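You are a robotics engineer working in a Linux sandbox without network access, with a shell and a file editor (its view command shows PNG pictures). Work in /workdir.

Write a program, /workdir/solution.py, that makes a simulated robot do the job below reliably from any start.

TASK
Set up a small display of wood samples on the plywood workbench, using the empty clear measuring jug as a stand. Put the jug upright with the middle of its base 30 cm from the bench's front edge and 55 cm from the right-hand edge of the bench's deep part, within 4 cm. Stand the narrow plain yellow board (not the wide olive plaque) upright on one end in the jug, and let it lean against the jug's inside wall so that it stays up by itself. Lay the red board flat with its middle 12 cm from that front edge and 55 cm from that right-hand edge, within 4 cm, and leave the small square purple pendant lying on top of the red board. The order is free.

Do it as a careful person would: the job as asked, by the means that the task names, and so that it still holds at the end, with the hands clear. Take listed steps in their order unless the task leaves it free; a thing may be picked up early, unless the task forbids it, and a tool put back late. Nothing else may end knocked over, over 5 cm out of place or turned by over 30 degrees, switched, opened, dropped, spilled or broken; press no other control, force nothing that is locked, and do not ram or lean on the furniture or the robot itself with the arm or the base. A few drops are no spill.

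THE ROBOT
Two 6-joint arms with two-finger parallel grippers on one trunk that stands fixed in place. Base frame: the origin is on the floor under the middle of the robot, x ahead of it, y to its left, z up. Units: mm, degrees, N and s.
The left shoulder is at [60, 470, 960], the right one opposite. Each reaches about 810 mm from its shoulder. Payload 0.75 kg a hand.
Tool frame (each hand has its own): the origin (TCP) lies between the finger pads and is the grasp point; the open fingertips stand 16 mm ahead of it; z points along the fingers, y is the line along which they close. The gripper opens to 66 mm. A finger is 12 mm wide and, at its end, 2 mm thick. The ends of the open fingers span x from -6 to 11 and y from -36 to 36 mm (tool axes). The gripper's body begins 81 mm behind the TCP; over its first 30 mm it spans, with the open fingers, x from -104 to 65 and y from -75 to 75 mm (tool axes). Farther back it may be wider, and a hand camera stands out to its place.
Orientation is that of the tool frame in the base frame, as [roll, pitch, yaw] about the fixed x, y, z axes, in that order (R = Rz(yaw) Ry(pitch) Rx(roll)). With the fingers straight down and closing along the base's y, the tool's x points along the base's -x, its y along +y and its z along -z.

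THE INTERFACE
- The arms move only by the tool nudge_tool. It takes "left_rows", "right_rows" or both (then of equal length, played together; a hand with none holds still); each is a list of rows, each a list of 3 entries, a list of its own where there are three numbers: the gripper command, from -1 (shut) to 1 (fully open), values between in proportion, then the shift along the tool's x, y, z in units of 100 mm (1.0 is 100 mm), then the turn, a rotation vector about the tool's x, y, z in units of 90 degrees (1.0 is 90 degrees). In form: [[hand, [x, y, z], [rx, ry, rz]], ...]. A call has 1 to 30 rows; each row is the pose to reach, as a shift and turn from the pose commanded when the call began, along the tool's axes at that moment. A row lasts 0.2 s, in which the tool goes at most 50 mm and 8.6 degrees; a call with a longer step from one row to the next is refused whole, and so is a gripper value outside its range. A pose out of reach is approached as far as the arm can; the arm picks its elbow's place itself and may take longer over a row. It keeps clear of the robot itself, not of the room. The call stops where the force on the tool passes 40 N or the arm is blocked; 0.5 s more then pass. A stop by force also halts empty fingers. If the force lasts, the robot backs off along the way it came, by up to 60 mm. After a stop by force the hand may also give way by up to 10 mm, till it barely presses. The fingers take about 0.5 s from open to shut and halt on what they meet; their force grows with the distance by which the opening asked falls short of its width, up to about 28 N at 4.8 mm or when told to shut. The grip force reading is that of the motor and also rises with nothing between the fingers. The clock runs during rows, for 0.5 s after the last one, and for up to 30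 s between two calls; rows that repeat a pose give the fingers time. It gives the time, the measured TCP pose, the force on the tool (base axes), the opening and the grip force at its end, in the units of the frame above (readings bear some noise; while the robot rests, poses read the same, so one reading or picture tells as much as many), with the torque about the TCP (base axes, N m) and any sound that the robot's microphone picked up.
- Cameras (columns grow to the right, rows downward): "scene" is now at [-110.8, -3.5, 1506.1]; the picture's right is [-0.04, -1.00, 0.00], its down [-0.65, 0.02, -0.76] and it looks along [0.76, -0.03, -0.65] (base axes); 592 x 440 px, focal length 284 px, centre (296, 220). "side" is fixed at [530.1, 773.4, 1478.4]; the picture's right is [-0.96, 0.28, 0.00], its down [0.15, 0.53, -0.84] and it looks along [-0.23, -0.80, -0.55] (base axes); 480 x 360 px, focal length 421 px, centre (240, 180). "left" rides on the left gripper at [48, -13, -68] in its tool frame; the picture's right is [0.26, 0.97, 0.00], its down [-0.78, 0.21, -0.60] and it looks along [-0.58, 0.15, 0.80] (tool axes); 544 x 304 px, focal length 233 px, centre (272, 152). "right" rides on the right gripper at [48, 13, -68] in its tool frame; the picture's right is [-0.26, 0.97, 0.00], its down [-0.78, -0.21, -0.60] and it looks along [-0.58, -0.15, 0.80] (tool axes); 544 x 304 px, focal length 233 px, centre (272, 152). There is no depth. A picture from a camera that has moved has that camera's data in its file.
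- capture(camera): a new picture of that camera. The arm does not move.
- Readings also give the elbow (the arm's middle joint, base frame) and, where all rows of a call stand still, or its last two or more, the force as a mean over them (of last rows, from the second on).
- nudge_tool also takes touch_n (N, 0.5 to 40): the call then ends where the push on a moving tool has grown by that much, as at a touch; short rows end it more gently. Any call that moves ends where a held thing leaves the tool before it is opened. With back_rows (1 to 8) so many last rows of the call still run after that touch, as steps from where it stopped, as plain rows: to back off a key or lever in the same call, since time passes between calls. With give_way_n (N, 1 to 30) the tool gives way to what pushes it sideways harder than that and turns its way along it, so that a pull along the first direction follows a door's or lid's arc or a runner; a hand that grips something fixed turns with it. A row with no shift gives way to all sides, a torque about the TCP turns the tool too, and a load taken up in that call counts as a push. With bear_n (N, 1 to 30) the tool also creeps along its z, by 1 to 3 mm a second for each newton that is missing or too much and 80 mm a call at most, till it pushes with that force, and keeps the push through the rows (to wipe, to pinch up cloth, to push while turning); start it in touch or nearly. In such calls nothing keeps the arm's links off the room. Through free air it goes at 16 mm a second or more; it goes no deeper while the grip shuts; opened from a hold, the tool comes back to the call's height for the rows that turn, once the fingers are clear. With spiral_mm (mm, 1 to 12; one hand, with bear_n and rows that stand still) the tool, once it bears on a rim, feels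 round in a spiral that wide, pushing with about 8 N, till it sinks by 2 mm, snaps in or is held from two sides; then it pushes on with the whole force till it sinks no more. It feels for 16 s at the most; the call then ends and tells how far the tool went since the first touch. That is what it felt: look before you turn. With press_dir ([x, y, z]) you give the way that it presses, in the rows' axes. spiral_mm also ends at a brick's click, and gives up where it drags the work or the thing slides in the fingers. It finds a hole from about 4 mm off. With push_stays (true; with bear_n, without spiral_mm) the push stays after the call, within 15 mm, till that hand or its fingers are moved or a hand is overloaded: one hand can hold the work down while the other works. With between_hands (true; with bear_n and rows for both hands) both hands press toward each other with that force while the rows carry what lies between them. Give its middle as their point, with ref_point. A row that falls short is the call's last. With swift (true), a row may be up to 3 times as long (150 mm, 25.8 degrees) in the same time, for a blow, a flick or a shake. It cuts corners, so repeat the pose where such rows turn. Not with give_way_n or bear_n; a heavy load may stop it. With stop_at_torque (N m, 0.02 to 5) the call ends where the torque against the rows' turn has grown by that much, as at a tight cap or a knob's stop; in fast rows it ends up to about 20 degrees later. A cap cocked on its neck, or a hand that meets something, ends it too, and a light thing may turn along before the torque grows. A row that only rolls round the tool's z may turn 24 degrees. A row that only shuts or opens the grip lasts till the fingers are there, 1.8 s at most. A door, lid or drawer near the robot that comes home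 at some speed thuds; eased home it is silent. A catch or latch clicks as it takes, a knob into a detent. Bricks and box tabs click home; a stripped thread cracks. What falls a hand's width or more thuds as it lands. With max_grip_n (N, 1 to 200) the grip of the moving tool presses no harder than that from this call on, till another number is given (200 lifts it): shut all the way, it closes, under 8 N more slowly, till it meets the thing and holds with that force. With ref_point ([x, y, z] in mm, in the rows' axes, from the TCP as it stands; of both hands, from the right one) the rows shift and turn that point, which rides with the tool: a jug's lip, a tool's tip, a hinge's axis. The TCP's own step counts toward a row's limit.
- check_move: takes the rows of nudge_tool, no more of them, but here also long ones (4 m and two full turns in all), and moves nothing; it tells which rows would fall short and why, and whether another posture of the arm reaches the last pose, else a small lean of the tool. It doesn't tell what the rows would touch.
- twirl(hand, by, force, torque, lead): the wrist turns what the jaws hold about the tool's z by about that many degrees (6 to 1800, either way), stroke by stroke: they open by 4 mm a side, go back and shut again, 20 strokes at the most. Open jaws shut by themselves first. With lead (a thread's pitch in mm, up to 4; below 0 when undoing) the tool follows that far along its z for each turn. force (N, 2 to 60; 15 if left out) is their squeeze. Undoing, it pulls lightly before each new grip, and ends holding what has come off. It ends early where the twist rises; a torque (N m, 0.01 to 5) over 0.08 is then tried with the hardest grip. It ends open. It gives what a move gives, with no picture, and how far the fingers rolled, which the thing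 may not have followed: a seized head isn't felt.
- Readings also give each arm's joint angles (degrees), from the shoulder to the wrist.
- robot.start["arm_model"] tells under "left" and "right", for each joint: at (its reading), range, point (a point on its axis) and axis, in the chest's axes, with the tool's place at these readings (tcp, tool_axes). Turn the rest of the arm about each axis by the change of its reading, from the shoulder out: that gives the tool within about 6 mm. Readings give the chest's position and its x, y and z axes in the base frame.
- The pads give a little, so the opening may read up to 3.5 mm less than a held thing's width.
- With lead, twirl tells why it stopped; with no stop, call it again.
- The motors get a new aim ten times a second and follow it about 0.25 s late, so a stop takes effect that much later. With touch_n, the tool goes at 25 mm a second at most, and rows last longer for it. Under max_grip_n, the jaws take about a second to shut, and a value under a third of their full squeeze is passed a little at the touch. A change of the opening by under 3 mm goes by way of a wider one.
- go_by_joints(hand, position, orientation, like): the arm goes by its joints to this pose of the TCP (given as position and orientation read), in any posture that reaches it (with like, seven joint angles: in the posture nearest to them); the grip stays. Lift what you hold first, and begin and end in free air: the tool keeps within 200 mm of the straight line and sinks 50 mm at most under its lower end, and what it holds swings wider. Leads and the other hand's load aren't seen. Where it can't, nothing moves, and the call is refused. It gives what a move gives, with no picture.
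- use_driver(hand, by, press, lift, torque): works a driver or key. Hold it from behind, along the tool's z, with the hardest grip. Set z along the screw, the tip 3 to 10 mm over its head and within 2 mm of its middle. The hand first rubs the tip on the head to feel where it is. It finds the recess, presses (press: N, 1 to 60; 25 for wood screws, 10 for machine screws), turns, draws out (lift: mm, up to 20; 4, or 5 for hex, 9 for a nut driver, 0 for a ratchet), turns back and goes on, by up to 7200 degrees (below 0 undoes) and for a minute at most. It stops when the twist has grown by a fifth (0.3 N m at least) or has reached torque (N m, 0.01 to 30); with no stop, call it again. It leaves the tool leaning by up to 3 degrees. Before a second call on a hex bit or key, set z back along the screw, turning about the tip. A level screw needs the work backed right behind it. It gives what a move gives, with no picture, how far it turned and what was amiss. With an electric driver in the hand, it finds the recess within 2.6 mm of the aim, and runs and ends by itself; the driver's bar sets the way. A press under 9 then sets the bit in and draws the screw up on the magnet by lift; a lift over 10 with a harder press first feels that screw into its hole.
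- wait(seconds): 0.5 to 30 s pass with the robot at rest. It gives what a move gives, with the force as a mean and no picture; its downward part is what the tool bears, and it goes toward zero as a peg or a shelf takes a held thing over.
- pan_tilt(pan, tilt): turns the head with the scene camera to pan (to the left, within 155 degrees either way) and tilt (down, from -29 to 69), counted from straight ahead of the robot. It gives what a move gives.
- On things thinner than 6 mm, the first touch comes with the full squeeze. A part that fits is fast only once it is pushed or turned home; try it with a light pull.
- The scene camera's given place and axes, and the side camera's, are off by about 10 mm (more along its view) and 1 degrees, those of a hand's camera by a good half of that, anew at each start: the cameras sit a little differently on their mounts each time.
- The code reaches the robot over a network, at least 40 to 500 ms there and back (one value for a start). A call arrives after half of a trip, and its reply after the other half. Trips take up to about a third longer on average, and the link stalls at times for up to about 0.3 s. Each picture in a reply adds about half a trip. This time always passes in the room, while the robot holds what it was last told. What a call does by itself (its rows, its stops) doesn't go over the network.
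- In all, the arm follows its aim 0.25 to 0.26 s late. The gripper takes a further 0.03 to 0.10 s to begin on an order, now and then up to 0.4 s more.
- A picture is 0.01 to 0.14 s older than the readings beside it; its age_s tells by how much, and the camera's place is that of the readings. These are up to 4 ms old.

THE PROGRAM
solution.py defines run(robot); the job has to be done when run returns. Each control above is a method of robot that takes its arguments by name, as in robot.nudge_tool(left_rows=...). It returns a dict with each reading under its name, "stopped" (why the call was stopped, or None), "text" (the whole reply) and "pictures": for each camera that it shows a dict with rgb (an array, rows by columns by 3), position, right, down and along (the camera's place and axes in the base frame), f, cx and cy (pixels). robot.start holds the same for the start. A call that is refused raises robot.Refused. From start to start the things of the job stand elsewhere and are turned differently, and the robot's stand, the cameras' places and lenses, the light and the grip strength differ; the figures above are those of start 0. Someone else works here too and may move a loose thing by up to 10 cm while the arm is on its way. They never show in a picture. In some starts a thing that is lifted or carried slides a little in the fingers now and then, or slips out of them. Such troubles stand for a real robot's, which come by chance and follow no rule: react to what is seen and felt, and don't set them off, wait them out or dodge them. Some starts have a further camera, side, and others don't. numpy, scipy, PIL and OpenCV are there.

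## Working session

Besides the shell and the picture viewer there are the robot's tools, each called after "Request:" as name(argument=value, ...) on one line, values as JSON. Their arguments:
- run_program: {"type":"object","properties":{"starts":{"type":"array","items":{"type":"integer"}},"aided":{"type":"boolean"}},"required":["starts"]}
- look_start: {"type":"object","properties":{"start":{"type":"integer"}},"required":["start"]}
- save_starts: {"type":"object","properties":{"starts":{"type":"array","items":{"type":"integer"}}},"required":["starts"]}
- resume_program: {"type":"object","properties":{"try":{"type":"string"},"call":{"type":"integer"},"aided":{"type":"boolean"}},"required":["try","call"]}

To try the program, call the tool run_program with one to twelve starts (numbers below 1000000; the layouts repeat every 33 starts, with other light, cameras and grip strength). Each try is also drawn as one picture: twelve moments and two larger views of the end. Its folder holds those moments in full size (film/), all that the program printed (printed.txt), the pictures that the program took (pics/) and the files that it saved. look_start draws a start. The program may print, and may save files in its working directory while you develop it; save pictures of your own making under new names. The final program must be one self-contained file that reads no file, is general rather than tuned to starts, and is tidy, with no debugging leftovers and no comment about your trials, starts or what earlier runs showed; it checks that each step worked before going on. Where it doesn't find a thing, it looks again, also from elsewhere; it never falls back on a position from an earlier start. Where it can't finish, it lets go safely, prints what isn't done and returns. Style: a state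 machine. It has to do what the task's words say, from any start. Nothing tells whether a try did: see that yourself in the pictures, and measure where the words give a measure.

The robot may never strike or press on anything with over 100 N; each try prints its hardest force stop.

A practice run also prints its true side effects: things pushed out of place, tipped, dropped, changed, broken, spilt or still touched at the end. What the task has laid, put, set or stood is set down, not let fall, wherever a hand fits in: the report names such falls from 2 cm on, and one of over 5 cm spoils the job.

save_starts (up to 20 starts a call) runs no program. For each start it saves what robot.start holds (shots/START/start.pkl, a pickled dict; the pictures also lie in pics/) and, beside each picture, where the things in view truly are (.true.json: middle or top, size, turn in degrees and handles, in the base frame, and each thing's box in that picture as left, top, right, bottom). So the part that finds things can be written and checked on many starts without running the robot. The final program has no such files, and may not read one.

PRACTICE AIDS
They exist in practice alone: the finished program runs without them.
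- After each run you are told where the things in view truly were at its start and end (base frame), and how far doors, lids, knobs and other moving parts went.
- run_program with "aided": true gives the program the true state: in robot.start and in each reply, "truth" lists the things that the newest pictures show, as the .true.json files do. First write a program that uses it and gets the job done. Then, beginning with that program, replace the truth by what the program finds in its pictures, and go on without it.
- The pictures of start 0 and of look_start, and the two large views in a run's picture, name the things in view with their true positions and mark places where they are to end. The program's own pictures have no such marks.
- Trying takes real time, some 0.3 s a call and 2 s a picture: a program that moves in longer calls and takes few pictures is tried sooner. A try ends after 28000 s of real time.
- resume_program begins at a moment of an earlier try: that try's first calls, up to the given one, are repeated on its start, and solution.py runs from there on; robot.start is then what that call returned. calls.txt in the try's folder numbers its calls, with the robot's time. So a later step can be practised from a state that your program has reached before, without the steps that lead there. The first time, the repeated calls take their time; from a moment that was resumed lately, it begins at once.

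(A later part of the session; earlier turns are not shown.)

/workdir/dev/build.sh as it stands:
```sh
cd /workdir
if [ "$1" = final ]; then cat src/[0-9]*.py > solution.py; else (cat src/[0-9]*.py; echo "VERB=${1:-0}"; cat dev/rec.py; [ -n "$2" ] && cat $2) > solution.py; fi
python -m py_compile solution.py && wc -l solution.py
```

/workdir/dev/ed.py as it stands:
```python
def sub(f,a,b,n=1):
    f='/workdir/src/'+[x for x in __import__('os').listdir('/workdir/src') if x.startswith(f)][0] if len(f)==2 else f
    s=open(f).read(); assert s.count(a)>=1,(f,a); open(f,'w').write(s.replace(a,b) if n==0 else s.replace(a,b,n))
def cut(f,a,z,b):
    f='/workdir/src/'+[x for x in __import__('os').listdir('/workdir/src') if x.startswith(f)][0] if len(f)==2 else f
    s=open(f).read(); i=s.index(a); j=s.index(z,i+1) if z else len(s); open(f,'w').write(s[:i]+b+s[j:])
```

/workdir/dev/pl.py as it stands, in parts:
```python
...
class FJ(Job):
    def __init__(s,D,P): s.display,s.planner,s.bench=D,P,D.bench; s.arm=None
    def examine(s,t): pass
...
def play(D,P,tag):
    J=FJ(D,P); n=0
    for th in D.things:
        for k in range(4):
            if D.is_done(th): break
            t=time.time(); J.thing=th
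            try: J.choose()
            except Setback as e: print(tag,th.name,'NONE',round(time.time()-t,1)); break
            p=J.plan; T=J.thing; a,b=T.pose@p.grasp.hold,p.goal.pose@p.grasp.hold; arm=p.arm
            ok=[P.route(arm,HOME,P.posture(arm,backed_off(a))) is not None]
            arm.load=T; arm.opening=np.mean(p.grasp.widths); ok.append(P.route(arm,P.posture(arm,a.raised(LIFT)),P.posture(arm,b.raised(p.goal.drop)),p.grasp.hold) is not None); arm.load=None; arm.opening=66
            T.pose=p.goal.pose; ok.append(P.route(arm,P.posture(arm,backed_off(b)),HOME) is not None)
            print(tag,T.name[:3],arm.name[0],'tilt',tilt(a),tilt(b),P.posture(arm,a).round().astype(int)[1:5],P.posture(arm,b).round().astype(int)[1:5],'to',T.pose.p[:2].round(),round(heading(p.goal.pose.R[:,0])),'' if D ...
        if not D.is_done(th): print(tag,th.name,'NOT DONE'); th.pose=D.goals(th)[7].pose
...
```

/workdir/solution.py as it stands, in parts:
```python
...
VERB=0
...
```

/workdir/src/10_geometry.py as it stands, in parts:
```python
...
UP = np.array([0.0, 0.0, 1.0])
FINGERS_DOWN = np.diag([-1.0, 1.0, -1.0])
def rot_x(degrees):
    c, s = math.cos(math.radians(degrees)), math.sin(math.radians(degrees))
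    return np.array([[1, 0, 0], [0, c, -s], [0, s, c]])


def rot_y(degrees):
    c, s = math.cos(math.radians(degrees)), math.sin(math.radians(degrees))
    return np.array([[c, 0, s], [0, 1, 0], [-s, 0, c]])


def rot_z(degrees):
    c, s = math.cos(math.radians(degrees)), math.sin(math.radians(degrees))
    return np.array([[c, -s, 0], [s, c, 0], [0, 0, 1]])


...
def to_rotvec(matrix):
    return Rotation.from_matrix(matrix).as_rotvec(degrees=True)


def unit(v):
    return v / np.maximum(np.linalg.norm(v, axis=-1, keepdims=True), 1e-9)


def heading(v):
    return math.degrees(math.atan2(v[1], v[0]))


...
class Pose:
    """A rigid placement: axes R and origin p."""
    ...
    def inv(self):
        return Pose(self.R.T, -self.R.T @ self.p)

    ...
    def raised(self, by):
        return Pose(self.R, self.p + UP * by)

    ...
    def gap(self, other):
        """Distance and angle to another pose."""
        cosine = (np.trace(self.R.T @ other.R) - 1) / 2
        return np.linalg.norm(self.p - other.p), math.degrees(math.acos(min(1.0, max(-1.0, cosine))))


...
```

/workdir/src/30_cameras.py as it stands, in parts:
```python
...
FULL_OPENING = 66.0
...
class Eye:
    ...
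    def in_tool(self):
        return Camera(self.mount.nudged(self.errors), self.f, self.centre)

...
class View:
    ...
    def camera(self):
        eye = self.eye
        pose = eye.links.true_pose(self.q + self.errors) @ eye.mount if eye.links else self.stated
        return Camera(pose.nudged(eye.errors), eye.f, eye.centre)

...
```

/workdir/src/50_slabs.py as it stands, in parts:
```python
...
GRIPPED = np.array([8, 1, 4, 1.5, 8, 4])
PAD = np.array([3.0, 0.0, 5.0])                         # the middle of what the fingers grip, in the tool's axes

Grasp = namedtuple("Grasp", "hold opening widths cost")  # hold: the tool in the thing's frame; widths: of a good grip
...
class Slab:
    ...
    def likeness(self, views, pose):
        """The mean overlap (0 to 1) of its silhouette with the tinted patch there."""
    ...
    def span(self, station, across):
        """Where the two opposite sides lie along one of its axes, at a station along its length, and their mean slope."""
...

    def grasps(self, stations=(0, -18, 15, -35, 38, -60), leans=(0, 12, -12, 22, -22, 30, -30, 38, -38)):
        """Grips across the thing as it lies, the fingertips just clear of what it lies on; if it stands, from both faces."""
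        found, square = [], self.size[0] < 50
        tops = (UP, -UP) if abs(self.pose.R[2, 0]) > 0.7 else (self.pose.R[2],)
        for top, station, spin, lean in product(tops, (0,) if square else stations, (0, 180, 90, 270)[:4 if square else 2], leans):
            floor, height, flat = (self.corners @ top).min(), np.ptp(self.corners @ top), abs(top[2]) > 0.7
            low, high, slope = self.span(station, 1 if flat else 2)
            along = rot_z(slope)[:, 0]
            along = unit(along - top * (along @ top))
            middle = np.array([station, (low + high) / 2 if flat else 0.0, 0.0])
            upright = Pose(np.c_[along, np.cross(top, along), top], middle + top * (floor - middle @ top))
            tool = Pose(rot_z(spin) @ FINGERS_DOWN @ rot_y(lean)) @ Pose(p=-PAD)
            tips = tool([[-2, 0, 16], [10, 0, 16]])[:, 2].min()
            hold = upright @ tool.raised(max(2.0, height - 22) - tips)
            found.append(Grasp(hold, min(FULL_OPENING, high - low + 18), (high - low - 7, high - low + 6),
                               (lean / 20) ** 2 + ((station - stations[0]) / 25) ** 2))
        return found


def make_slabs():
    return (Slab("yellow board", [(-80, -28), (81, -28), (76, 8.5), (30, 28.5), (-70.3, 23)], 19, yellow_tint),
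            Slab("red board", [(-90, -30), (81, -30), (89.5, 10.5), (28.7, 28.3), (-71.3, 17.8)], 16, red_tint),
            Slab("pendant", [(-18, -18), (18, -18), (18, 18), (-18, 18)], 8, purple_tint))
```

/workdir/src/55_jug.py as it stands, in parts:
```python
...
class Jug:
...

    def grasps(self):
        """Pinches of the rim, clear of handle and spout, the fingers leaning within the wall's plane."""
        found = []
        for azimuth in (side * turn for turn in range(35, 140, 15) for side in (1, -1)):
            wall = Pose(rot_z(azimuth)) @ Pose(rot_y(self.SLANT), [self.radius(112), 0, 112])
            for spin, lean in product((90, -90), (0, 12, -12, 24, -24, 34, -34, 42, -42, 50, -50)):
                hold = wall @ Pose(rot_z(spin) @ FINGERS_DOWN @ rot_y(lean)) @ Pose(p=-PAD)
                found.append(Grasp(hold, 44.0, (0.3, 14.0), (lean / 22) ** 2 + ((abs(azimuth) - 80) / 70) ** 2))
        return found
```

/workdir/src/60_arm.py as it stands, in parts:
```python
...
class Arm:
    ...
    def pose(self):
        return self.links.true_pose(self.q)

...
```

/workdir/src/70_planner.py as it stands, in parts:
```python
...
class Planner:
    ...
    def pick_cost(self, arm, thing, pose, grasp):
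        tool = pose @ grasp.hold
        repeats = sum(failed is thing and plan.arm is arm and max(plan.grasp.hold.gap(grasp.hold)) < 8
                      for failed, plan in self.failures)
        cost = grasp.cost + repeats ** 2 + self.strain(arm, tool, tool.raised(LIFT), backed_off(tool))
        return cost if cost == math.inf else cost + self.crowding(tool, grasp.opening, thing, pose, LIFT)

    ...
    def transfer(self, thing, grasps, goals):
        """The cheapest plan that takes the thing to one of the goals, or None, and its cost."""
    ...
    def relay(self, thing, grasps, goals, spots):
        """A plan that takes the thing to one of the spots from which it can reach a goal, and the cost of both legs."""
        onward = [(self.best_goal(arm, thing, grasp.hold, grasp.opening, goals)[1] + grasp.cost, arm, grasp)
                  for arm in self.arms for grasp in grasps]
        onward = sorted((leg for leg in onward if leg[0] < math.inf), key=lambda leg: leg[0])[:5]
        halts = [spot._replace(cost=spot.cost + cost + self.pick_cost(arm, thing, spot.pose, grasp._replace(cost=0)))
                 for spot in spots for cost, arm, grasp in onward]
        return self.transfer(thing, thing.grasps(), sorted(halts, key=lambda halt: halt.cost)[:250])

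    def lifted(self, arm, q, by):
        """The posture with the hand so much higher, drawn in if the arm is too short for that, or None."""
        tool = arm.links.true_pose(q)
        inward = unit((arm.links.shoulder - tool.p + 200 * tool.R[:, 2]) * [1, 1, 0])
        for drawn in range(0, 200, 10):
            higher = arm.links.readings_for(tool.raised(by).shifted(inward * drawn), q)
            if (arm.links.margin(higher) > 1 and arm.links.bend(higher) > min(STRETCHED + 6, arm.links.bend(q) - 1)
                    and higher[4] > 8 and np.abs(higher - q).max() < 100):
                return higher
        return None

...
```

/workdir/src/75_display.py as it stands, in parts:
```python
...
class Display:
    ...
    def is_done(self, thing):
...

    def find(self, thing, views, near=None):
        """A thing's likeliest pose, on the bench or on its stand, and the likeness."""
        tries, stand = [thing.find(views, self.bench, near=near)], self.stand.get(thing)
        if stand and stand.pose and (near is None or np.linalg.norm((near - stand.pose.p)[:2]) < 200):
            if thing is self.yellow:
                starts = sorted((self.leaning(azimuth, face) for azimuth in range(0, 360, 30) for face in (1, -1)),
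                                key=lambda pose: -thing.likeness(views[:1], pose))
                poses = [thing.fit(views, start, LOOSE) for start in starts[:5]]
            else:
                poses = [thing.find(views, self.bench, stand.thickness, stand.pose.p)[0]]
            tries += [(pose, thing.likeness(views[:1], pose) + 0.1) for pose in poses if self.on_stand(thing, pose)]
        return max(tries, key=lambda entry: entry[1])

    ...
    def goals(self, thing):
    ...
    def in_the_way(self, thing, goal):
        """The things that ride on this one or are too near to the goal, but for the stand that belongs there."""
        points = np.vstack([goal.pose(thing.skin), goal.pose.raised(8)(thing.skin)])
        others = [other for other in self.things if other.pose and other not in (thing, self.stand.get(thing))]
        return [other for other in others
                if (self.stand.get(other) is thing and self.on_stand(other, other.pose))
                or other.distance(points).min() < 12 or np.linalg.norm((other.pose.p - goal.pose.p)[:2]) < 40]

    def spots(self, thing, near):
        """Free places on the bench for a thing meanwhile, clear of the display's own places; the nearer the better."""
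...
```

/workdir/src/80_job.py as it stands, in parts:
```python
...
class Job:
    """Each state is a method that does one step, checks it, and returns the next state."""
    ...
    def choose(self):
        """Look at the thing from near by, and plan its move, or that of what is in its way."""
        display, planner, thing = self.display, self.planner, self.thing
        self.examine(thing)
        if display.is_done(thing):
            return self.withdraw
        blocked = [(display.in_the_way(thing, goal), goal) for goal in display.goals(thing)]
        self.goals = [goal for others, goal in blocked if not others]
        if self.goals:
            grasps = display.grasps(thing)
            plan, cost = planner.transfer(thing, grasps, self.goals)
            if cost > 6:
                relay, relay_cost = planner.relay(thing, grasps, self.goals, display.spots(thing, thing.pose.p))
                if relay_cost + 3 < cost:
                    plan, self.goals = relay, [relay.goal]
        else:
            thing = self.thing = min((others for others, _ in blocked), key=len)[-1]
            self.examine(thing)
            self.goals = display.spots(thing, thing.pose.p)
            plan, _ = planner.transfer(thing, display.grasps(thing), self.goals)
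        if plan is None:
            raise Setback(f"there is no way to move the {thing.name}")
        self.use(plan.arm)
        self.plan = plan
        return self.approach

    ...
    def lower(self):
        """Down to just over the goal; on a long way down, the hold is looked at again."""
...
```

```bash
cd /workdir; cat > /tmp/e.py <<'E'
exec(open('dev/ed.py').read())
cut('50','    def grasps(self','def make_slabs','''    def grasps(self, stations=(0, -18, 15, -35, 38, -60), rolls=(0,)):
        """Grips across the thing as it lies, the fingertips just clear of what it lies on; if it stands, from both faces.
        The fingers lean along the thing and, for more reach, roll a little about its length."""
        found, square = [], self.size[0] < 50
        tops = (UP, -UP) if abs(self.pose.R[2, 0]) > 0.7 else (self.pose.R[2],)
        stations, spins = ((0,), (0, 180, 90, 270)) if square else (stations, (0, 180))
        for top, station, spin, lean, roll in product(tops, stations, spins, (0, 12, -12, 22, -22, 30, -30, 38, -38), rolls):
            floor, height, flat = (self.corners @ top).min(), np.ptp(self.corners @ top), abs(top[2]) > 0.7
            low, high, slope = self.span(station, 1 if flat else 2)
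            along = rot_z(slope)[:, 0]
            along = unit(along - top * (along @ top))
            middle = np.array([station, (low + high) / 2 if flat else 0.0, 0.0])
            upright = Pose(np.c_[along, np.cross(top, along), top], middle + top * (floor - middle @ top))
            tool = Pose(rot_z(spin) @ rot_x(roll) @ FINGERS_DOWN @ rot_y(lean)) @ Pose(p=-PAD)
            opening = min(FULL_OPENING, high - low + 18)
            tips = tool(list(product((-2, 10), (-opening / 2, opening / 2), (16,))))[:, 2].min()
            hold = upright @ tool.raised(max(2.0, height - 22) - tips)
            cost = (lean / 20) ** 2 + ((station - stations[0]) / 25) ** 2 + (roll / 5) ** 2
            if abs(roll) < 0.5 * height:
                found.append(Grasp(hold, opening, (high - low - 7, high - low + 6), cost))
        return found


''')
sub('50',"PAD = np.array","ROLLS = (0, 9, -9)\nPAD = np.array")
sub('55',"    def grasps(self):","    def grasps(self, rolls=None):")
sub('70',"self.transfer(thing, thing.grasps(), sorted","self.transfer(thing, thing.grasps(rolls=ROLLS), sorted")
sub('70',"    def lifted(self","""    def hemmed_in(self, thing, goal, others):
        \"\"\"Those of the others that could hardly be taken any more, once the thing is at the goal.\"\"\"
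        def effort(other):
            return min(self.pick_cost(arm, other, other.pose, grasp) for arm in self.arms for grasp in other.grasps())

        others = [other for other in others if np.linalg.norm(other.pose.p - goal.pose.p) < 250]
        before, now = [effort(other) for other in others], thing.pose
        thing.pose = goal.pose
        after = [effort(other) for other in others]
        thing.pose = now
        return [other for other, easy, hard in zip(others, before, after) if hard > max(easy + 4, 12)]

    def lifted(self""")
cut('80',"        blocked = [(display","        if plan is None:","""        blocked = [(display.in_the_way(thing, goal), goal) for goal in display.goals(thing)]
        self.goals = [goal for others, goal in blocked if not others]
        first = min((others for others, _ in blocked), key=len)
        if not first and thing is display.jug and self.tries[thing] < 4:
            first = planner.hemmed_in(thing, min(self.goals, key=lambda goal: goal.cost), display.left_to_move(thing))
        if first:
            thing = self.thing = first[-1]
            self.examine(thing)
            self.goals = display.spots(thing, thing.pose.p)
            plan, _ = planner.transfer(thing, thing.grasps(rolls=ROLLS), self.goals)
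        else:
            grasps = display.grasps(thing)
            plan, cost = planner.transfer(thing, grasps, self.goals)
            if cost > 6:
                relay, relay_cost = planner.relay(thing, grasps, self.goals, display.spots(thing, thing.pose.p))
                if relay_cost + 3 < cost:
                    plan, self.goals = relay, [relay.goal]
""")
sub('75',"    def find(self, thing","""    def left_to_move(self, but):
        return [thing for thing in self.things if thing.pose and thing is not but and not self.is_done(thing)]

    def find(self, thing""")
E
python /tmp/e.py; sed -i 's/s.arm=None$/s.arm=None; s.tries=Counter()/' dev/pl.py; sed -i 's/for k in range(4)/for k in range(5)/' dev/pl.py; (python dev/pl.py 0 > /tmp/p0 & python dev/pl.py 1 > /tmp/p1; wait); cat /tmp/p0 /tmp/p1 | sort -n -s -k1,1
```

```text
0 jug l tilt 25 25 [ 2 99 20 63] [22 72  0 62] to [530. 166.] -60   2.5
0 yel l tilt 0 103 [35 65  0 80] [  41   80 -102   95] to [514. 157.] 43   1.3
0 red r tilt 12 12 [ 13 101   2  77] [29 77  7 65] to [300.  -4.] 90 RELAY  7.4
0 red l tilt 12 12 [31 73  6 66] [ 12 103  10  57] to [350. 166.] 90   0.7
0 pen l tilt 0 0 [ -2 120   0  61] [15 94  0 71] to [350. 166.] -105   0.4
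1 jug l tilt 34 34 [11 92 33 64] [27 67 11 53] to [530.  66.] -60   1.3
1 yel r tilt 0 103 [32 70  0 78] [  44   73 -130   57] to [513.  60.] 33   0.5
1 red r tilt 22 22 [26 84 14 52] [37 65 11 58] to [350.  66.] 80   0.7
1 pen l tilt 0 0 [ 10 106   0  65] [30 71  0 79] to [350.  66.] 180   0.5
2 jug l tilt 34 34 [11 92 33 64] [27 67 11 53] to [530.  66.] -60   1.6
2 yel r tilt 22 81 [ 40  59 -19  69] [ 34  75 104  33] to [524.  49.] 83   5.7
2 red r tilt 22 22 [21 91 17 82] [37 65 11 59] to [350.  66.] -100   0.9
2 pen l tilt 0 0 [  8 108   0  64] [30 71  0 79] to [350.  66.] -90   0.4
3 jug l tilt 50 50 [18 89 51 47] [36 60 18 36] to [580.  14.] -70   11.8
3 yel r tilt 22 81 [ 11 107 -19  46] [ 32  79 111  28] to [571.  -1.] 73   0.6
3 red r tilt 22 22 [-11 133   9  37] [37 64  9 59] to [400.  14.] 70   0.9
3 pen l tilt 22 22 [  4 117  21  44] [33 69 16 63] to [400.  14.] -90   0.6
4 jug l tilt 50 50 [19 87 52 56] [35 61 17 36] to [530. -34.] -60   12.9
4 yel r tilt 12 91 [16 97 13 67] [  35   81 -104   65] to [512. -34.] 13   1.0
4 red r tilt 12 12 [ 13 101   3  54] [30 75  8 66] to [350. -34.] -90   0.6
4 pen l tilt 22 22 [  9 110  -7  40] [33 68  0 57] to [350. -34.] 30   0.4
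5 jug l tilt 50 50 [19 87 52 56] [35 60 17 36] to [530. -36.] -60   10.4
5 yel r tilt 22 81 [ -3 125 -22  43] [29 83 95 55] to [527. -53.] 93   1.1
5 red r tilt 12 12 [23 85  3 60] [30 75  8 66] to [350. -36.] -90   0.7
5 pen l tilt 22 22 [ -1 122 -16  40] [34 67 -7 59] to [350. -36.] -135   0.4
6 jug l tilt 50 50 [19 87 52 56] [35 61 17 36] to [530. -34.] -60   11.4
6 yel r tilt 22 81 [ 22  90 -21  77] [29 83 95 55] to [527. -52.] 93   1.2
6 red r tilt 12 12 [ 22  87 -11  64] [29 76  6 64] to [350. -34.] -100   1.0
6 pen l tilt 22 22 [ -7 129 -18  41] [34 67 -7 59] to [350. -34.] -45   0.4
7 yel l tilt 39 39 [ 50  45 -31  59] [37 69 -8 36] to [540.  -4.] -30 RELAY  1.0
7 jug l tilt 25 25 [ 2 99 20 63] [22 72  0 62] to [530. 166.] -60   1.9
7 yel l tilt 22 81 [42 56 -9 62] [22 96 91 68] to [527. 183.] -67  [True, False, True] 6.0
7 red r tilt 12 12 [  7 109 -13  61] [30 75  7 65] to [300.  -4.] 90 RELAY  7.6
7 red l tilt 12 12 [31 73  6 66] [ 12 103  10  57] to [350. 166.] 90   0.7
7 pen l tilt 0 0 [  0 118   0  62] [16 94  0 71] to [350. 166.] 60   0.4
8 jug l tilt 42 42 [14 90 40 53] [31 63 15 45] to [580.  66.] -70   1.8
8 yel r tilt 12 91 [39 58 12 83] [  40   71 -133   31] to [564.  57.] 43   9.8
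8 red r tilt 30 30 [22 93 30 48] [40 61 12 50] to [400.  66.] -110   0.7
8 pen l tilt 12 12 [  6 112  -7  52] [29 73 -8 69] to [400.  66.] 165   0.6
9 jug l tilt 50 50 [19 87 52 56] [35 61 17 36] to [530. -34.] -60   15.3
9 yel r tilt 0 103 [31 71  0 77] [  34   92 -127   67] to [512. -37.] 23   0.9
9 red r tilt 12 12 [ 10 106  11  57] [30 74  8 67] to [350. -34.] 90   0.9
9 pen l tilt 22 22 [ 11 106  15  44] [34 67  7 59] to [350. -34.] -75   0.4
10 jug l tilt 50 50 [19 87 52 56] [35 60 17 36] to [530. -36.] -60   11.5
10 yel r tilt 22 22 [40 59 22 79] [29 79 23 75] to [ 540. -416.] -90 RELAY  12.1
10 yel r tilt 12 91 [ 32  71 -12  81] [  35   81 -104   65] to [512. -35.] 13   1.1
10 red r tilt 12 12 [ 11 105  13  65] [29 77  8 65] to [350. -36.] -90   0.8
10 pen l tilt 22 22 [ -8 131  -6  36] [33 68  0 57] to [350. -36.] 120   0.3
11 jug l tilt 34 34 [11 92 33 64] [27 67 11 53] to [530.  66.] -60   2.6
11 yel r tilt 12 91 [  9 107  -2  52] [  40   73 -115   47] to [513.  60.] 33   0.6
11 red r tilt 22 22 [  7 111 -13  42] [37 64  6 57] to [350.  66.] -110   0.9
11 pen l tilt 0 0 [ 10 105   0  65] [30 71  0 79] to [350.  66.] 90   0.5
12 jug l tilt 50 50 [19 87 52 56] [35 61 17 36] to [530. -34.] -60   10.4
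12 yel r tilt 12 65 [34 68  3 90] [ 28  75 -50  19] to [546. -25.] -163   8.5
12 red r tilt 12 12 [  2 116   1  50] [30 75  8 66] to [350. -34.] -90   0.4
12 pen l tilt 22 22 [  6 113  23  49] [34 67  7 59] to [350. -34.] 105   0.3
13 jug l tilt 34 34 [11 92 33 64] [27 67 11 53] to [530.  66.] -60   1.0
13 yel l tilt 22 81 [41 58 19 69] [ 28  86 -94  60] to [512.  66.] 13   0.7
13 red r tilt 22 22 [17 98 24 60] [37 65 11 58] to [350.  66.] 80   0.8
13 pen l tilt 0 0 [  0 118   0  62] [30 71  0 79] to [350.  66.] 0   0.4
14 jug l tilt 50 50 [19 87 52 56] [35 61 17 36] to [530. -34.] -60   12.0
14 yel r tilt 12 91 [ 13 102  11  58] [  35   81 -104   65] to [512. -34.] 13   0.8
14 red r tilt 12 12 [21 89  3 58] [30 75  8 66] to [350. -34.] -90   0.4
14 pen l tilt 22 22 [  6 113  -4  39] [33 68  0 57] to [350. -34.] 30   0.2
15 jug l tilt 34 34 [11 92 33 64] [27 67 11 53] to [530.  66.] -60   1.9
15 yel r tilt 12 91 [27 80 -5 62] [  40   73 -115   47] to [513.  60.] 33   0.5
15 red r tilt 22 22 [-16 138   5  36] [37 64  6 57] to [350.  66.] -110   0.6
15 pen l tilt 0 0 [ 12 102   0  66] [30 71  0 79] to [350.  66.] -90   0.4
16 jug l tilt 42 42 [14 90 40 53] [31 63 15 45] to [580.  66.] -70   1.8
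16 yel l tilt 22 22 [ 40  59 -12  62] [ 20  93 -24  66] to [410. 176.] -150 RELAY  9.4
16 yel l tilt 12 91 [32 72 10 83] [  35   80 -107   60] to [562.  66.] 13   0.8
16 red r tilt 30 30 [ 17 100 -34  54] [38 65 12 49] to [400.  66.] -110   0.6
16 pen l tilt 12 12 [  8 109  -8  53] [29 73 -8 68] to [400.  66.] -105   0.4
17 jug l tilt 50 50 [19 87 52 56] [35 60 17 36] to [530. -36.] -60   11.8
17 yel r tilt 22 81 [ -8 131 -26  52] [29 83 95 55] to [527. -53.] 93   1.0
17 red r tilt 12 12 [26 82 11 67] [30 75  8 66] to [350. -36.] -90   0.8
17 pen l tilt 22 22 [ 16  99 -13  46] [33 68  0 57] to [350. -36.] 120   0.3
18 jug l tilt 50 50 [19 87 52 56] [35 60 17 36] to [530. -36.] -60   10.0
18 yel r tilt 0 0 [21 88  0 71] [ 13 101   0  66] to [ 360. -206.] -90 RELAY  7.7
18 yel r tilt 12 91 [27 81 -8 82] [  35   81 -104   65] to [512. -35.] 13   0.7
18 red r tilt 12 12 [ -7 128   7  49] [29 77  8 65] to [350. -36.] -90   0.8
18 pen l tilt 22 22 [ 12 105  21  50] [34 67  7 59] to [350. -36.] -75   0.4
19 jug l tilt 34 34 [11 92 33 64] [27 67 11 53] to [530.  66.] -60   1.9
19 yel r tilt 22 81 [ 20  93 -22  56] [ 34  75 104  33] to [524.  49.] 83   0.6
19 red r tilt 22 22 [  3 117  26  57] [37 65 11 59] to [350.  66.] -100   0.9
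19 pen l tilt 0 0 [ -7 127   0  61] [30 71  0 79] to [350.  66.] 0   0.4
```

```bash
cd /workdir; cat > dev/rec.py <<'E'

# ======== development recorder
import pickle as _pk, time as _tm, traceback as _tb
np.set_printoptions(precision=1,suppress=True,linewidth=220)
_LOG=[]; _ST={'job':None,'truth':{},'n':0,'lk':0}
def _ps(p):
    if p is None: return 'None'
    return f'{p.p} yaw {heading(p.R[:,0]):.0f} up {np.round(p.R[2],2).tolist()}'
def _wrap(cls,name,after=None,before=None):
    f=getattr(cls,name)
    def g(self,*a,**k):
        if before: before(self,*a,**k)
        r=f(self,*a,**k)
        if after: after(r,self,*a,**k)
        return r
    g.__name__=name; setattr(cls,name,g)
class _Rob:
    def __init__(s,r): s._r=r; s.start=r.start; s.Refused=r.Refused
    def __getattr__(s,n):
        f=getattr(s._r,n)
        def g(**k):
            r=f(**k); _ST['n']+=1
            if r.get('truth'): _ST['truth'].update({t['name'].split()[0]:dict(t,n=_ST['n']) for t in r['truth']})
            if r.get('stopped'):
                a=_ST['job'].arm
                print('   STOP',_ST['n'],r['stopped'],a and r[a.name+'_joint angles'])
            if 'sound' in r.get('text','').lower() or 'thud' in r.get('text',''): print('   SOUND',_ST['n'],[l for l in r['text'].splitlines() if 'sound' in l.lower() or 'thud' in l])
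            return r
        return g
def _state(name):
    def b(j):
        if VERB or name in('choose','recover'): print(f'[{_ST["n"]} t{j.rig.readings["time"]:.0f}] {name}',j.thing.name if j.thing and name in('choose','recover') else '')
    return b
for _n in ('choose','grip','lift','carry','lower','touch_down','release','recover','take_stock'): _wrap(Job,_n,before=_state(_n))
def _view(v,self,*a):
    j=_ST['job']; v.n=_ST['n']
    if j.display: _LOG.append(dict(n=v.n,view=v,truth=dict(_ST['truth']),poses={t.name:t.pose for t in j.display.things},hold=j.hold,load=j.arm and j.arm.load and j.arm.load.name,bench=j.bench))
_wrap(Arm,'look',after=_view); _wrap(Rig,'look',after=_view)
_K={'jug':'measuring','yellow board':'yellow','red board':'red','pendant':'purple'}
def _tr(th):
    t=_ST['truth'].get(_K[th.name])
    if not t: return ''
    c=t["centre"]
    if th.name=='jug': c=(np.array(c)-rot_z(t['yaw'])@[14,0,62]).round().tolist()
    return f'TRUE{"" if _ST["n"]-t["n"]<2 else "(old)"} {c} yaw {t["yaw"]} tilt {t["tilt"]}'
def _lk(r,th,views,pose): _ST['lk']=r; th.lk=r
_wrap(Slab,'likeness',after=_lk); _wrap(Jug,'likeness',after=_lk)
def _sp(r,j,th,view,*a):
    lk=th.likeness([view],th.pose) if th.pose else 0
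    if VERB>1 or not r or lk<.75 or (VERB and view.eye.links): print('   spot',th.name,view.n,'hand' if view.eye.links else 'head',r,f'{lk:.2f}',_ps(th.pose),_tr(th))
_wrap(Job,'spot',after=_sp)
_wrap(Job,'examine',after=lambda r,j,th:VERB and print('   examine',_ST['n'],j.arm.name,f'{_ST["lk"]:.2f}',_ps(th.pose),_tr(th)))
def _st(r,j,th,view,least):
    if (view.eye.links and VERB) or (r is None and (VERB>1 or view.eye.links)): print('   still',th.name,view.n,f'{_ST["lk"]:.2f}',_ps(r),_tr(th))
_wrap(Job,'still_there',after=_st)
_wrap(Job,'choose',after=lambda r,j:r.__name__=='approach' and print('   plan',j.thing.name,j.arm.name,'hold',j.plan.grasp.hold.p,j.plan.grasp.hold.R[:,2].round(2).tolist(),'goal',_ps(j.plan.goal.pose)))
_wrap(Job,'keep_watch',after=lambda r,j:r and print('   watch: moved',_ST['n']))
def _sh(r,j):
    d=j.plan.grasp.hold.inv()@j.hold
    if VERB or max(j.plan.grasp.hold.gap(j.hold))>7 or (_ST['lk']<.7 and j.thing.name!='jug'): print('   hold',_ST['n'],f'{_ST["lk"]:.2f} w {j.arm.opening}',d.p,to_rotvec(d.R),'est',_ps(j.arm.pose@j.hold.inv()),_tr(j.thing))
_wrap(Job,'see_hold',after=_sh)
def _td(r,j): print('   down',_ST['n'],(j.arm.pose.p-(j.goal.pose@j.hold).p),j.rig.readings[j.arm.name+'_force'])
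_wrap(Job,'touch_down',after=_td)
def _gs(r,j,tool,*a,**k):
    if VERB>1: print('   straight',j.arm.pose.p-tool.p,to_rotvec(j.arm.pose.R@tool.R.T),j.rig.readings[j.arm.name+'_force'])
_wrap(Job,'go_straight',after=_gs)
def run(robot):
    j=_ST['job']=Job(_Rob(robot))
    try: j.run()
    except Exception: print(_tb.format_exc())
    finally:
        print('END calls',_ST['n'],'t',j.rig.readings['time'],'setbacks',j.setbacks,'cpu',round(_tm.process_time()))
        if j.display:
            for th in j.display.things: print('   ',th.name,_ps(th.pose),_tr(th))
        P=lambda p:None if p is None else (p.R,p.p)
        out=[]
        for e in _LOG:
            v=e['view']; E=v.eye; c=v.camera()
            out.append(dict(n=e['n'],rgb=v.rgb,cam=P(c.pose),f=c.f,centre=c.centre,hand=E.links is not None,in_tool=P(E.in_tool().pose) if E.links else None,opening=v.opening,wood=E.wood,truth=e['truth'],poses={k:P(p) for k,p in e['poses'].items()},hold=P(e['hold']),load=e['load'],bench=(e['bench'].corner,e['bench'].turn,e['bench'].z)))
        _pk.dump(out,open('log.pkl','wb'))
E
bash dev/build.sh 1; df -h /workdir | tail -1
```

```text
1763 solution.py
/dev/vda        252G  2.2G   80G   3% /
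```

Request:
run_program(starts=[4], aided=true)

```text
start 4: the program ran to its end; ended at 1059 s after 443 calls; force stops 0; side effects: none; picture: runs/012_start4/film.png
truly, at the start (base frame, mm): measuring jug middle [480.0, 56.0, 962.0], turned -90.0 degrees; workbench top [590.0, 63.0, 900.0], turned -90.0 degrees; yellow hardwood offcut middle [350.0, -156.0, 909.0], turned 122.0 degrees; red hardwood offcut middle [476.0, -332.0, 908.0], turned -151.0 degrees; purple pendant blank middle [408.0, 201.0, 904.0], turned 18.0 degrees; blue six-sided coaster middle [565.0, 430.0, 905.0], turned -75.0 degrees; round amber coaster middle [555.0, 635.0, 905.0], turned -20.0 degrees
truly, at the end (base frame, mm): measuring jug middle [539.0, -66.0, 962.0], turned -69.0 degrees; workbench top [590.0, 63.0, 900.0], turned -90.0 degrees; yellow hardwood offcut middle [539.0, -62.0, 979.0], turned 119.0 degrees; red hardwood offcut middle [345.0, -40.0, 908.0], turned -88.0 degrees; purple pendant blank middle [347.0, -45.0, 920.0], turned -14.0 degrees; blue six-sided coaster middle [565.0, 430.0, 905.0], turned -75.0 degrees; round amber coaster middle [555.0, 635.0, 905.0], turned -20.0 degrees
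truly, parts that move: blue scale tare button slides from 0 (shut) to 2 (open) mm: -0 at the start, -0 to -0 on the way, -0 at the end; pink scale power button slides from 0 (shut) to 2 (open) mm: -0 at the start, -0 to -0 on the way, -0 at the end
7, -0.93] goal [343.4 -42.3 920.4] yaw 30 up [0.0, 0.0, 1.0]
   still pendant 389 0.97 [403.5 204.1 904.4] yaw 63 up [0.0, 0.0, 1.0] TRUE [408.0, 201.0, 904.0] yaw 18.0 tilt 0
[390 t940] grip 
   still pendant 393 0.97 [403.7 203.6 904.4] yaw 63 up [0.0, 0.0, 1.0] TRUE [408.0, 201.0, 904.0] yaw 18.0 tilt 0
[396 t949] lift 
   hold 399 0.98 w 35.6 [ 0.6 -0.1 -0.1] [0.4 0.1 0.7] est [403.  202.  929.2] yaw 64 up [0.0, -0.0, 1.0] TRUE [407.0, 199.0, 930.0] yaw 18.0 tilt 1
   spot jug 400 head False -0.05 [553.5 430.8 900.4] yaw -167 up [0.0, -0.0, 1.0] TRUE [534.0, -53.0, 900.0] yaw -69.0 tilt 0
[400 t953] carry 
   hold 403 0.75 w 35.6 [-1.4  0.2 -2.3] [ 0.2  2.9 -0.7] est [341.6 -43.  943.6] yaw 28 up [0.0, -0.05, 1.0] TRUE [346.0, -46.0, 946.0] yaw -16.0 tilt 3
   spot jug 404 head False 0.08 [553.5 430.8 900.4] yaw -167 up [0.0, -0.0, 1.0] TRUE [534.0, -53.0, 900.0] yaw -69.0 tilt 0
   watch: moved 404
[404 t964] carry 
   hold 407 0.89 w 35.6 [-1.4  0.2 -2.2] [ 0.1  3.1 -0.9] est [343.9 -42.2 946.3] yaw 30 up [0.01, -0.01, 1.0] TRUE [348.0, -45.0, 948.0] yaw -15.0 tilt 1
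[408 t975] lower 
[410 t978] touch_down 
   down 419 [0.1 0.5 0.5] [7.9, -12.2, 3.4]
[419 t988] release 
   still pendant 424 0.88 [342.1 -39.7 920.4] yaw 32 up [0.0, 0.0, 1.0] TRUE [347.0, -45.0, 920.0] yaw -14.0 tilt 0
   spot pendant 424 hand True 0.88 [342.1 -39.7 920.4] yaw 32 up [0.0, 0.0, 1.0] TRUE [347.0, -45.0, 920.0] yaw -14.0 tilt 0
[427 t1006] take_stock 
   spot pendant 428 head True 0.59 [342.1 -39.7 920.4] yaw 32 up [0.0, 0.0, 1.0] TRUE [347.0, -45.0, 920.0] yaw -14.0 tilt 0
[428 t1006] choose yellow board
   examine 439 left 0.34 [540.7 -59.7 976.8] yaw 120 up [-0.97, -0.23, -0.03] TRUE [539.0, -62.0, 979.0] yaw 119.0 tilt 90
[442 t1058] take_stock 
   spot jug 443 head True 0.74 [530.8 -46.1 900.4] yaw 29 up [-0.0, -0.0, 1.0] TRUE [534.0, -53.0, 900.0] yaw -69.0 tilt 0
   spot pendant 443 head True 0.59 [342.1 -39.7 920.4] yaw 32 up [0.0, 0.0, 1.0] TRUE [347.0, -45.0, 920.0] yaw -14.0 tilt 0
The display is set up.
END calls 443 t 1058.3 setbacks 8 cpu 228
    jug [530.8 -46.1 900.4] yaw 29 up [-0.0, -0.0, 1.0] TRUE [534.0, -53.0, 900.0] yaw -69.0 tilt 0
    yellow board [540.7 -59.7 976.8] yaw 120 up [-0.97, -0.23, -0.03] TRUE [539.0, -62.0, 979.0] yaw 119.0 tilt 90
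    red board [343.4 -42.3 908.4] yaw -90 up [0.0, -0.0, 1.0] TRUE [345.0, -40.0, 908.0] yaw -88.0 tilt 0
    pendant [342.1 -39.7 920.4] yaw 32 up [0.0, 0.0, 1.0] TRUE [347.0, -45.0, 920.0] yaw -14.0 tilt 0
```

```bash
cd /workdir; cat runs/012_start4/printed.txt | cut -c1-230
```

```text
[74 t226] take_stock 
[75 t226] choose jug
   examine 79 left 1.14 [474.8  73.3 900.4] yaw -88 up [0.0, -0.0, 1.0] TRUE [480.0, 70.0, 900.0] yaw -90.0 tilt 0
   plan jug left hold [ -9.9 -47.6 112.9] [0.77, -0.01, -0.64] goal [524.5 -33.5 900.4] yaw -60 up [0.0, 0.0, 1.0]
   still jug 82 1.24 [475.9  71.4 900.4] yaw -89 up [0.0, -0.0, 1.0] TRUE [480.0, 70.0, 900.0] yaw -90.0 tilt 0
[83 t297] grip 
   still jug 88 0.91 [476.   71.5 900.4] yaw -89 up [0.0, -0.0, 1.0] TRUE [480.0, 70.0, 900.0] yaw -90.0 tilt 0
[94 t313] lift 
   hold 95 0.91 w 8.4 [ 2.  -0.8 -1.8] [ 0.   0.3 -1. ] est [474.2  74.1 919. ] yaw -89 up [-0.01, -0.01, 1.0] TRUE [480.0, 79.0, 923.0] yaw -81.0 tilt 5
[96 t315] carry 
   hold 97 0.87 w 6.3 [ 2.  -0.8 -1.8] [ 0.   0.3 -1. ] est [522.9 -33.1 926.2] yaw -60 up [-0.0, 0.0, 1.0] TRUE [529.0, -40.0, 931.0] yaw -60.0 tilt 12
[98 t320] lower 
[104 t327] touch_down 
   down 118 [-2.6 -0.5  3.9] [0.6, -1.4, 1.2]
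[118 t342] release 
   still jug 123 0.16 None TRUE [533.0, -53.0, 900.0] yaw -69.0 tilt 0
   spot jug 123 hand True 1.25 [529.3 -51.4 900.4] yaw -71 up [0.0, -0.0, 1.0] TRUE [533.0, -53.0, 900.0] yaw -69.0 tilt 0
[126 t362] take_stock 
   spot jug 127 head True 0.57 [529.3 -51.4 900.4] yaw -71 up [0.0, -0.0, 1.0] TRUE [533.0, -53.0, 900.0] yaw -69.0 tilt 0
[127 t362] choose yellow board
   examine 131 right 0.70 [ 347.3 -155.2  909.9] yaw 122 up [0.0, 0.0, 1.0] TRUE [350.0, -156.0, 909.0] yaw 122.0 tilt 0
   plan yellow board right hold [-64.   -2.3   8.6] [0.21, 0.01, -0.98] goal [511.2 -51.2 984.9] yaw 13 up [-0.97, -0.05, -0.22]
   still yellow board 134 0.97 [ 346.3 -153.5  909.9] yaw 122 up [0.0, -0.0, 1.0] TRUE [350.0, -156.0, 909.0] yaw 122.0 tilt 0
[135 t384] grip 
   still yellow board 138 0.97 [ 346.5 -153.5  909.9] yaw 122 up [0.0, -0.0, 1.0] TRUE [350.0, -156.0, 909.0] yaw 122.0 tilt 0
[140 t392] lift 
   STOP 141 stopped in row 6 (right hand): the held thing left the tool; the commanded pose is now the measured one [34.2, 14.4, 0.0, 95.1, 11.0, 70.2, 80.1]
lift: the right arm stopped in row 6 (right hand): the held thing left the tool; the commanded pose is now the measured one
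[142 t396] recover yellow board
[147 t408] take_stock 
   spot jug 148 head True 0.58 [529.3 -51.4 900.4] yaw -71 up [0.0, -0.0, 1.0] TRUE [533.0, -53.0, 900.0] yaw -69.0 tilt 0
[148 t408] choose yellow board
   examine 153 right 0.62 [ 346.4 -155.2  909.9] yaw 123 up [-0.0, -0.0, 1.0] TRUE [350.0, -156.0, 909.0] yaw 123.0 tilt 0
   plan yellow board right hold [-58.1  -2.2  10.2] [0.21, 0.01, -0.98] goal [544.9 -42.1 984.9] yaw -163 up [-0.97, -0.05, 0.22]
   still yellow board 156 0.92 [ 346.  -154.3  909.9] yaw 123 up [-0.0, 0.0, 1.0] TRUE [350.0, -156.0, 909.0] yaw 123.0 tilt 0
[157 t435] grip 
   still yellow board 160 0.89 [ 345.8 -154.6  909.9] yaw 123 up [-0.0, 0.0, 1.0] TRUE [350.0, -156.0, 909.0] yaw 123.0 tilt 0
[165 t446] lift 
   hold 168 0.75 w 49.9 [ 0.4  0.7 -1.3] [0.1 0.3 0.1] est [ 346.5 -153.8  932.9] yaw 123 up [-0.0, 0.0, 1.0] TRUE [350.0, -157.0, 935.0] yaw 122.0 tilt 1
   spot red board 169 head False 0.52 [ 474.3 -332.3  908.4] yaw -153 up [0.0, -0.0, 1.0] TRUE [476.0, -332.0, 908.0] yaw -151.0 tilt 0
[169 t450] carry 
   hold 173 0.99 w 49.9 [ 0.6  0.9 -1.2] [0.3 0.  0.2] est [ 544.4  -46.2 1121. ] yaw -171 up [-0.97, -0.04, 0.23] TRUE [547.0, -49.0, 1122.0] yaw -172.0 tilt 77
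[174 t473] lower 
   hold 179 0.99 w 49.9 [ 0.5  0.9 -0.9] [ 0.3 -0.1  0.1] est [ 545.2  -44.8 1067.9] yaw -173 up [-0.97, -0.05, 0.22] TRUE [548.0, -48.0, 1068.0] yaw -173.0 tilt 77
   hold 185 0.99 w 49.9 [ 0.5  0.6 -1.2] [ 0.1  0.1 -0.2] est [ 545.7  -44.3 1010. ] yaw -177 up [-0.97, -0.07, 0.23] TRUE [547.0, -47.0, 1010.0] yaw -176.0 tilt 77
[186 t491] touch_down 
   down 193 [-2.1  1.4 -2.3] [2.4, 2.9, 4.6]
[193 t499] release 
   still yellow board 198 0.99 [539.1 -58.8 976.2] yaw 119 up [-0.97, -0.24, 0.01] TRUE [539.0, -62.0, 979.0] yaw 119.0 tilt 90
   spot yellow board 198 hand True 0.99 [539.1 -58.8 976.2] yaw 119 up [-0.97, -0.24, 0.01] TRUE [539.0, -62.0, 979.0] yaw 119.0 tilt 90
[201 t521] take_stock 
   spot jug 202 head True 0.37 [529.3 -51.4 900.4] yaw -71 up [0.0, -0.0, 1.0] TRUE [534.0, -53.0, 900.0] yaw -69.0 tilt 0
[202 t521] choose red board
   examine 206 right 0.59 [ 473.7 -333.2  908.4] yaw -153 up [0.0, -0.0, 1.0] TRUE [476.0, -332.0, 908.0] yaw -151.0 tilt 0
   plan red board right hold [-1.9 -2.5 11.7] [-0.21, -0.01, -0.98] goal [344.5 -33.5 908.4] yaw -90 up [0.0, 0.0, 1.0]
   still red board 209 0.91 [ 473.5 -332.2  908.4] yaw -153 up [0.0, -0.0, 1.0] TRUE [476.0, -332.0, 908.0] yaw -151.0 tilt 0
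[210 t542] grip 
   still red board 213 0.90 [ 472.1 -333.4  908.4] yaw -153 up [0.0, -0.0, 1.0] TRUE [476.0, -332.0, 908.0] yaw -151.0 tilt 0
[215 t550] lift 
   hold 218 0.94 w 55.1 [ 2.4  0.4 -0.6] [ 0.1 -0.2 -0.5] est [ 472.4 -331.7  930.9] yaw -153 up [0.01, -0.01, 1.0] TRUE [475.0, -331.0, 931.0] yaw -151.0 tilt 0
[219 t553] carry 
   hold 222 0.99 w 55.1 [ 3.2  0.6 -0.7] [ 0.5 -0.3 -0.4] est [342.2 -32.5 932.2] yaw -90 up [0.0, -0.01, 1.0] TRUE [343.0, -34.0, 933.0] yaw -88.0 tilt 0
   spot yellow board 223 head False 0.47 [539.1 -58.8 976.2] yaw 119 up [-0.97, -0.24, 0.01] TRUE [539.0, -62.0, 979.0] yaw 119.0 tilt 90
   watch: moved 223
[223 t563] carry 
   hold 226 0.99 w 55.1 [ 3.3  0.6 -0.7] [ 0.5 -0.4 -0.4] est [344.9 -35.2 930. ] yaw -90 up [0.01, -0.0, 1.0] TRUE [346.0, -36.0, 931.0] yaw -88.0 tilt 0
   spot yellow board 227 head False 0.49 [539.1 -58.8 976.2] yaw 119 up [-0.97, -0.24, 0.01] TRUE [539.0, -62.0, 979.0] yaw 119.0 tilt 90
[227 t578] lower 
[229 t590] touch_down 
   down 238 [-0.6 -0.4  0.3] [3.3, 4.1, 9.9]
[238 t599] release 
   still red board 243 0.98 [343.4 -42.3 908.4] yaw -90 up [0.0, -0.0, 1.0] TRUE [345.0, -40.0, 908.0] yaw -88.0 tilt 0
   spot red board 243 hand True 0.98 [343.4 -42.3 908.4] yaw -90 up [0.0, -0.0, 1.0] TRUE [345.0, -40.0, 908.0] yaw -88.0 tilt 0
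[246 t617] take_stock 
[247 t617] choose jug
choose: the jug is not where the head saw it
[259 t642] recover jug
[263 t655] take_stock 
   spot jug 264 head True 0.74 [530.4 -45.8 900.4] yaw 25 up [-0.0, 0.0, 1.0] TRUE [534.0, -53.0, 900.0] yaw -69.0 tilt 0
[264 t655] choose jug
   examine 268 right 0.90 [529.2 -51.4 900.4] yaw -119 up [-0.0, -0.0, 1.0] TRUE [534.0, -53.0, 900.0] yaw -69.0 tilt 0
[270 t674] take_stock 
[271 t674] choose jug
choose: the jug is not where the head saw it
[283 t699] recover jug
[287 t711] take_stock 
[288 t711] choose jug
choose: the jug is not where the head saw it
[300 t733] recover jug
[304 t747] take_stock 
[305 t747] choose jug
choose: the jug is not where the head saw it
[317 t773] recover jug
[321 t785] take_stock 
[322 t785] choose jug
choose: the jug is not where the head saw it
[334 t808] recover jug
[338 t820] take_stock 
[339 t820] choose jug
choose: the jug is not where the head saw it
[351 t842] recover jug
[355 t856] take_stock 
   spot jug 356 head True 0.75 [530.5 -46.2 900.4] yaw 24 up [-0.0, 0.0, 1.0] TRUE [534.0, -53.0, 900.0] yaw -69.0 tilt 0
[356 t856] choose jug
   examine 361 right 1.16 [529.5 -52.4 900.4] yaw -71 up [0.0, -0.0, 1.0] TRUE [534.0, -53.0, 900.0] yaw -69.0 tilt 0
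[364 t880] take_stock 
[365 t880] choose jug
choose: the jug is not where the head saw it
[377 t907] recover jug
[381 t919] take_stock 
[382 t919] choose pendant
   examine 386 left 0.96 [404.6 204.7 904.4] yaw 64 up [-0.0, -0.0, 1.0] TRUE [408.0, 201.0, 904.0] yaw 18.0 tilt 0
   plan pendant left hold [-0.  -0.9 16.6] [0.0, -0.37, -0.93] goal [343.4 -42.3 920.4] yaw 30 up [0.0, 0.0, 1.0]
   still pendant 389 0.97 [403.5 204.1 904.4] yaw 63 up [0.0, 0.0, 1.0] TRUE [408.0, 201.0, 904.0] yaw 18.0 tilt 0
[390 t940] grip 
   still pendant 393 0.97 [403.7 203.6 904.4] yaw 63 up [0.0, 0.0, 1.0] TRUE [408.0, 201.0, 904.0] yaw 18.0 tilt 0
[396 t949] lift 
   hold 399 0.98 w 35.6 [ 0.6 -0.1 -0.1] [0.4 0.1 0.7] est [403.  202.  929.2] yaw 64 up [0.0, -0.0, 1.0] TRUE [407.0, 199.0, 930.0] yaw 18.0 tilt 1
   spot jug 400 head False -0.05 [553.5 430.8 900.4] yaw -167 up [0.0, -0.0, 1.0] TRUE [534.0, -53.0, 900.0] yaw -69.0 tilt 0
[400 t953] carry 
   hold 403 0.75 w 35.6 [-1.4  0.2 -2.3] [ 0.2  2.9 -0.7] est [341.6 -43.  943.6] yaw 28 up [0.0, -0.05, 1.0] TRUE [346.0, -46.0, 946.0] yaw -16.0 tilt 3
   spot jug 404 head False 0.08 [553.5 430.8 900.4] yaw -167 up [0.0, -0.0, 1.0] TRUE [534.0, -53.0, 900.0] yaw -69.0 tilt 0
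   watch: moved 404
[404 t964] carry 
   hold 407 0.89 w 35.6 [-1.4  0.2 -2.2] [ 0.1  3.1 -0.9] est [343.9 -42.2 946.3] yaw 30 up [0.01, -0.01, 1.0] TRUE [348.0, -45.0, 948.0] yaw -15.0 tilt 1
[408 t975] lower 
[410 t978] touch_down 
   down 419 [0.1 0.5 0.5] [7.9, -12.2, 3.4]
[419 t988] release 
   still pendant 424 0.88 [342.1 -39.7 920.4] yaw 32 up [0.0, 0.0, 1.0] TRUE [347.0, -45.0, 920.0] yaw -14.0 tilt 0
   spot pendant 424 hand True 0.88 [342.1 -39.7 920.4] yaw 32 up [0.0, 0.0, 1.0] TRUE [347.0, -45.0, 920.0] yaw -14.0 tilt 0
[427 t1006] take_stock 
   spot pendant 428 head True 0.59 [342.1 -39.7 920.4] yaw 32 up [0.0, 0.0, 1.0] TRUE [347.0, -45.0, 920.0] yaw -14.0 tilt 0
[428 t1006] choose yellow board
   examine 439 left 0.34 [540.7 -59.7 976.8] yaw 120 up [-0.97, -0.23, -0.03] TRUE [539.0, -62.0, 979.0] yaw 119.0 tilt 90
[442 t1058] take_stock 
   spot jug 443 head True 0.74 [530.8 -46.1 900.4] yaw 29 up [-0.0, -0.0, 1.0] TRUE [534.0, -53.0, 900.0] yaw -69.0 tilt 0
   spot pendant 443 head True 0.59 [342.1 -39.7 920.4] yaw 32 up [0.0, 0.0, 1.0] TRUE [347.0, -45.0, 920.0] yaw -14.0 tilt 0
The display is set up.
END calls 443 t 1058.3 setbacks 8 cpu 228
    jug [530.8 -46.1 900.4] yaw 29 up [-0.0, -0.0, 1.0] TRUE [534.0, -53.0, 900.0] yaw -69.0 tilt 0
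    yellow board [540.7 -59.7 976.8] yaw 120 up [-0.97, -0.23, -0.03] TRUE [539.0, -62.0, 979.0] yaw 119.0 tilt 90
    red board [343.4 -42.3 908.4] yaw -90 up [0.0, -0.0, 1.0] TRUE [345.0, -40.0, 908.0] yaw -88.0 tilt 0
    pendant [342.1 -39.7 920.4] yaw 32 up [0.0, 0.0, 1.0] TRUE [347.0, -45.0, 920.0] yaw -14.0 tilt 0
```

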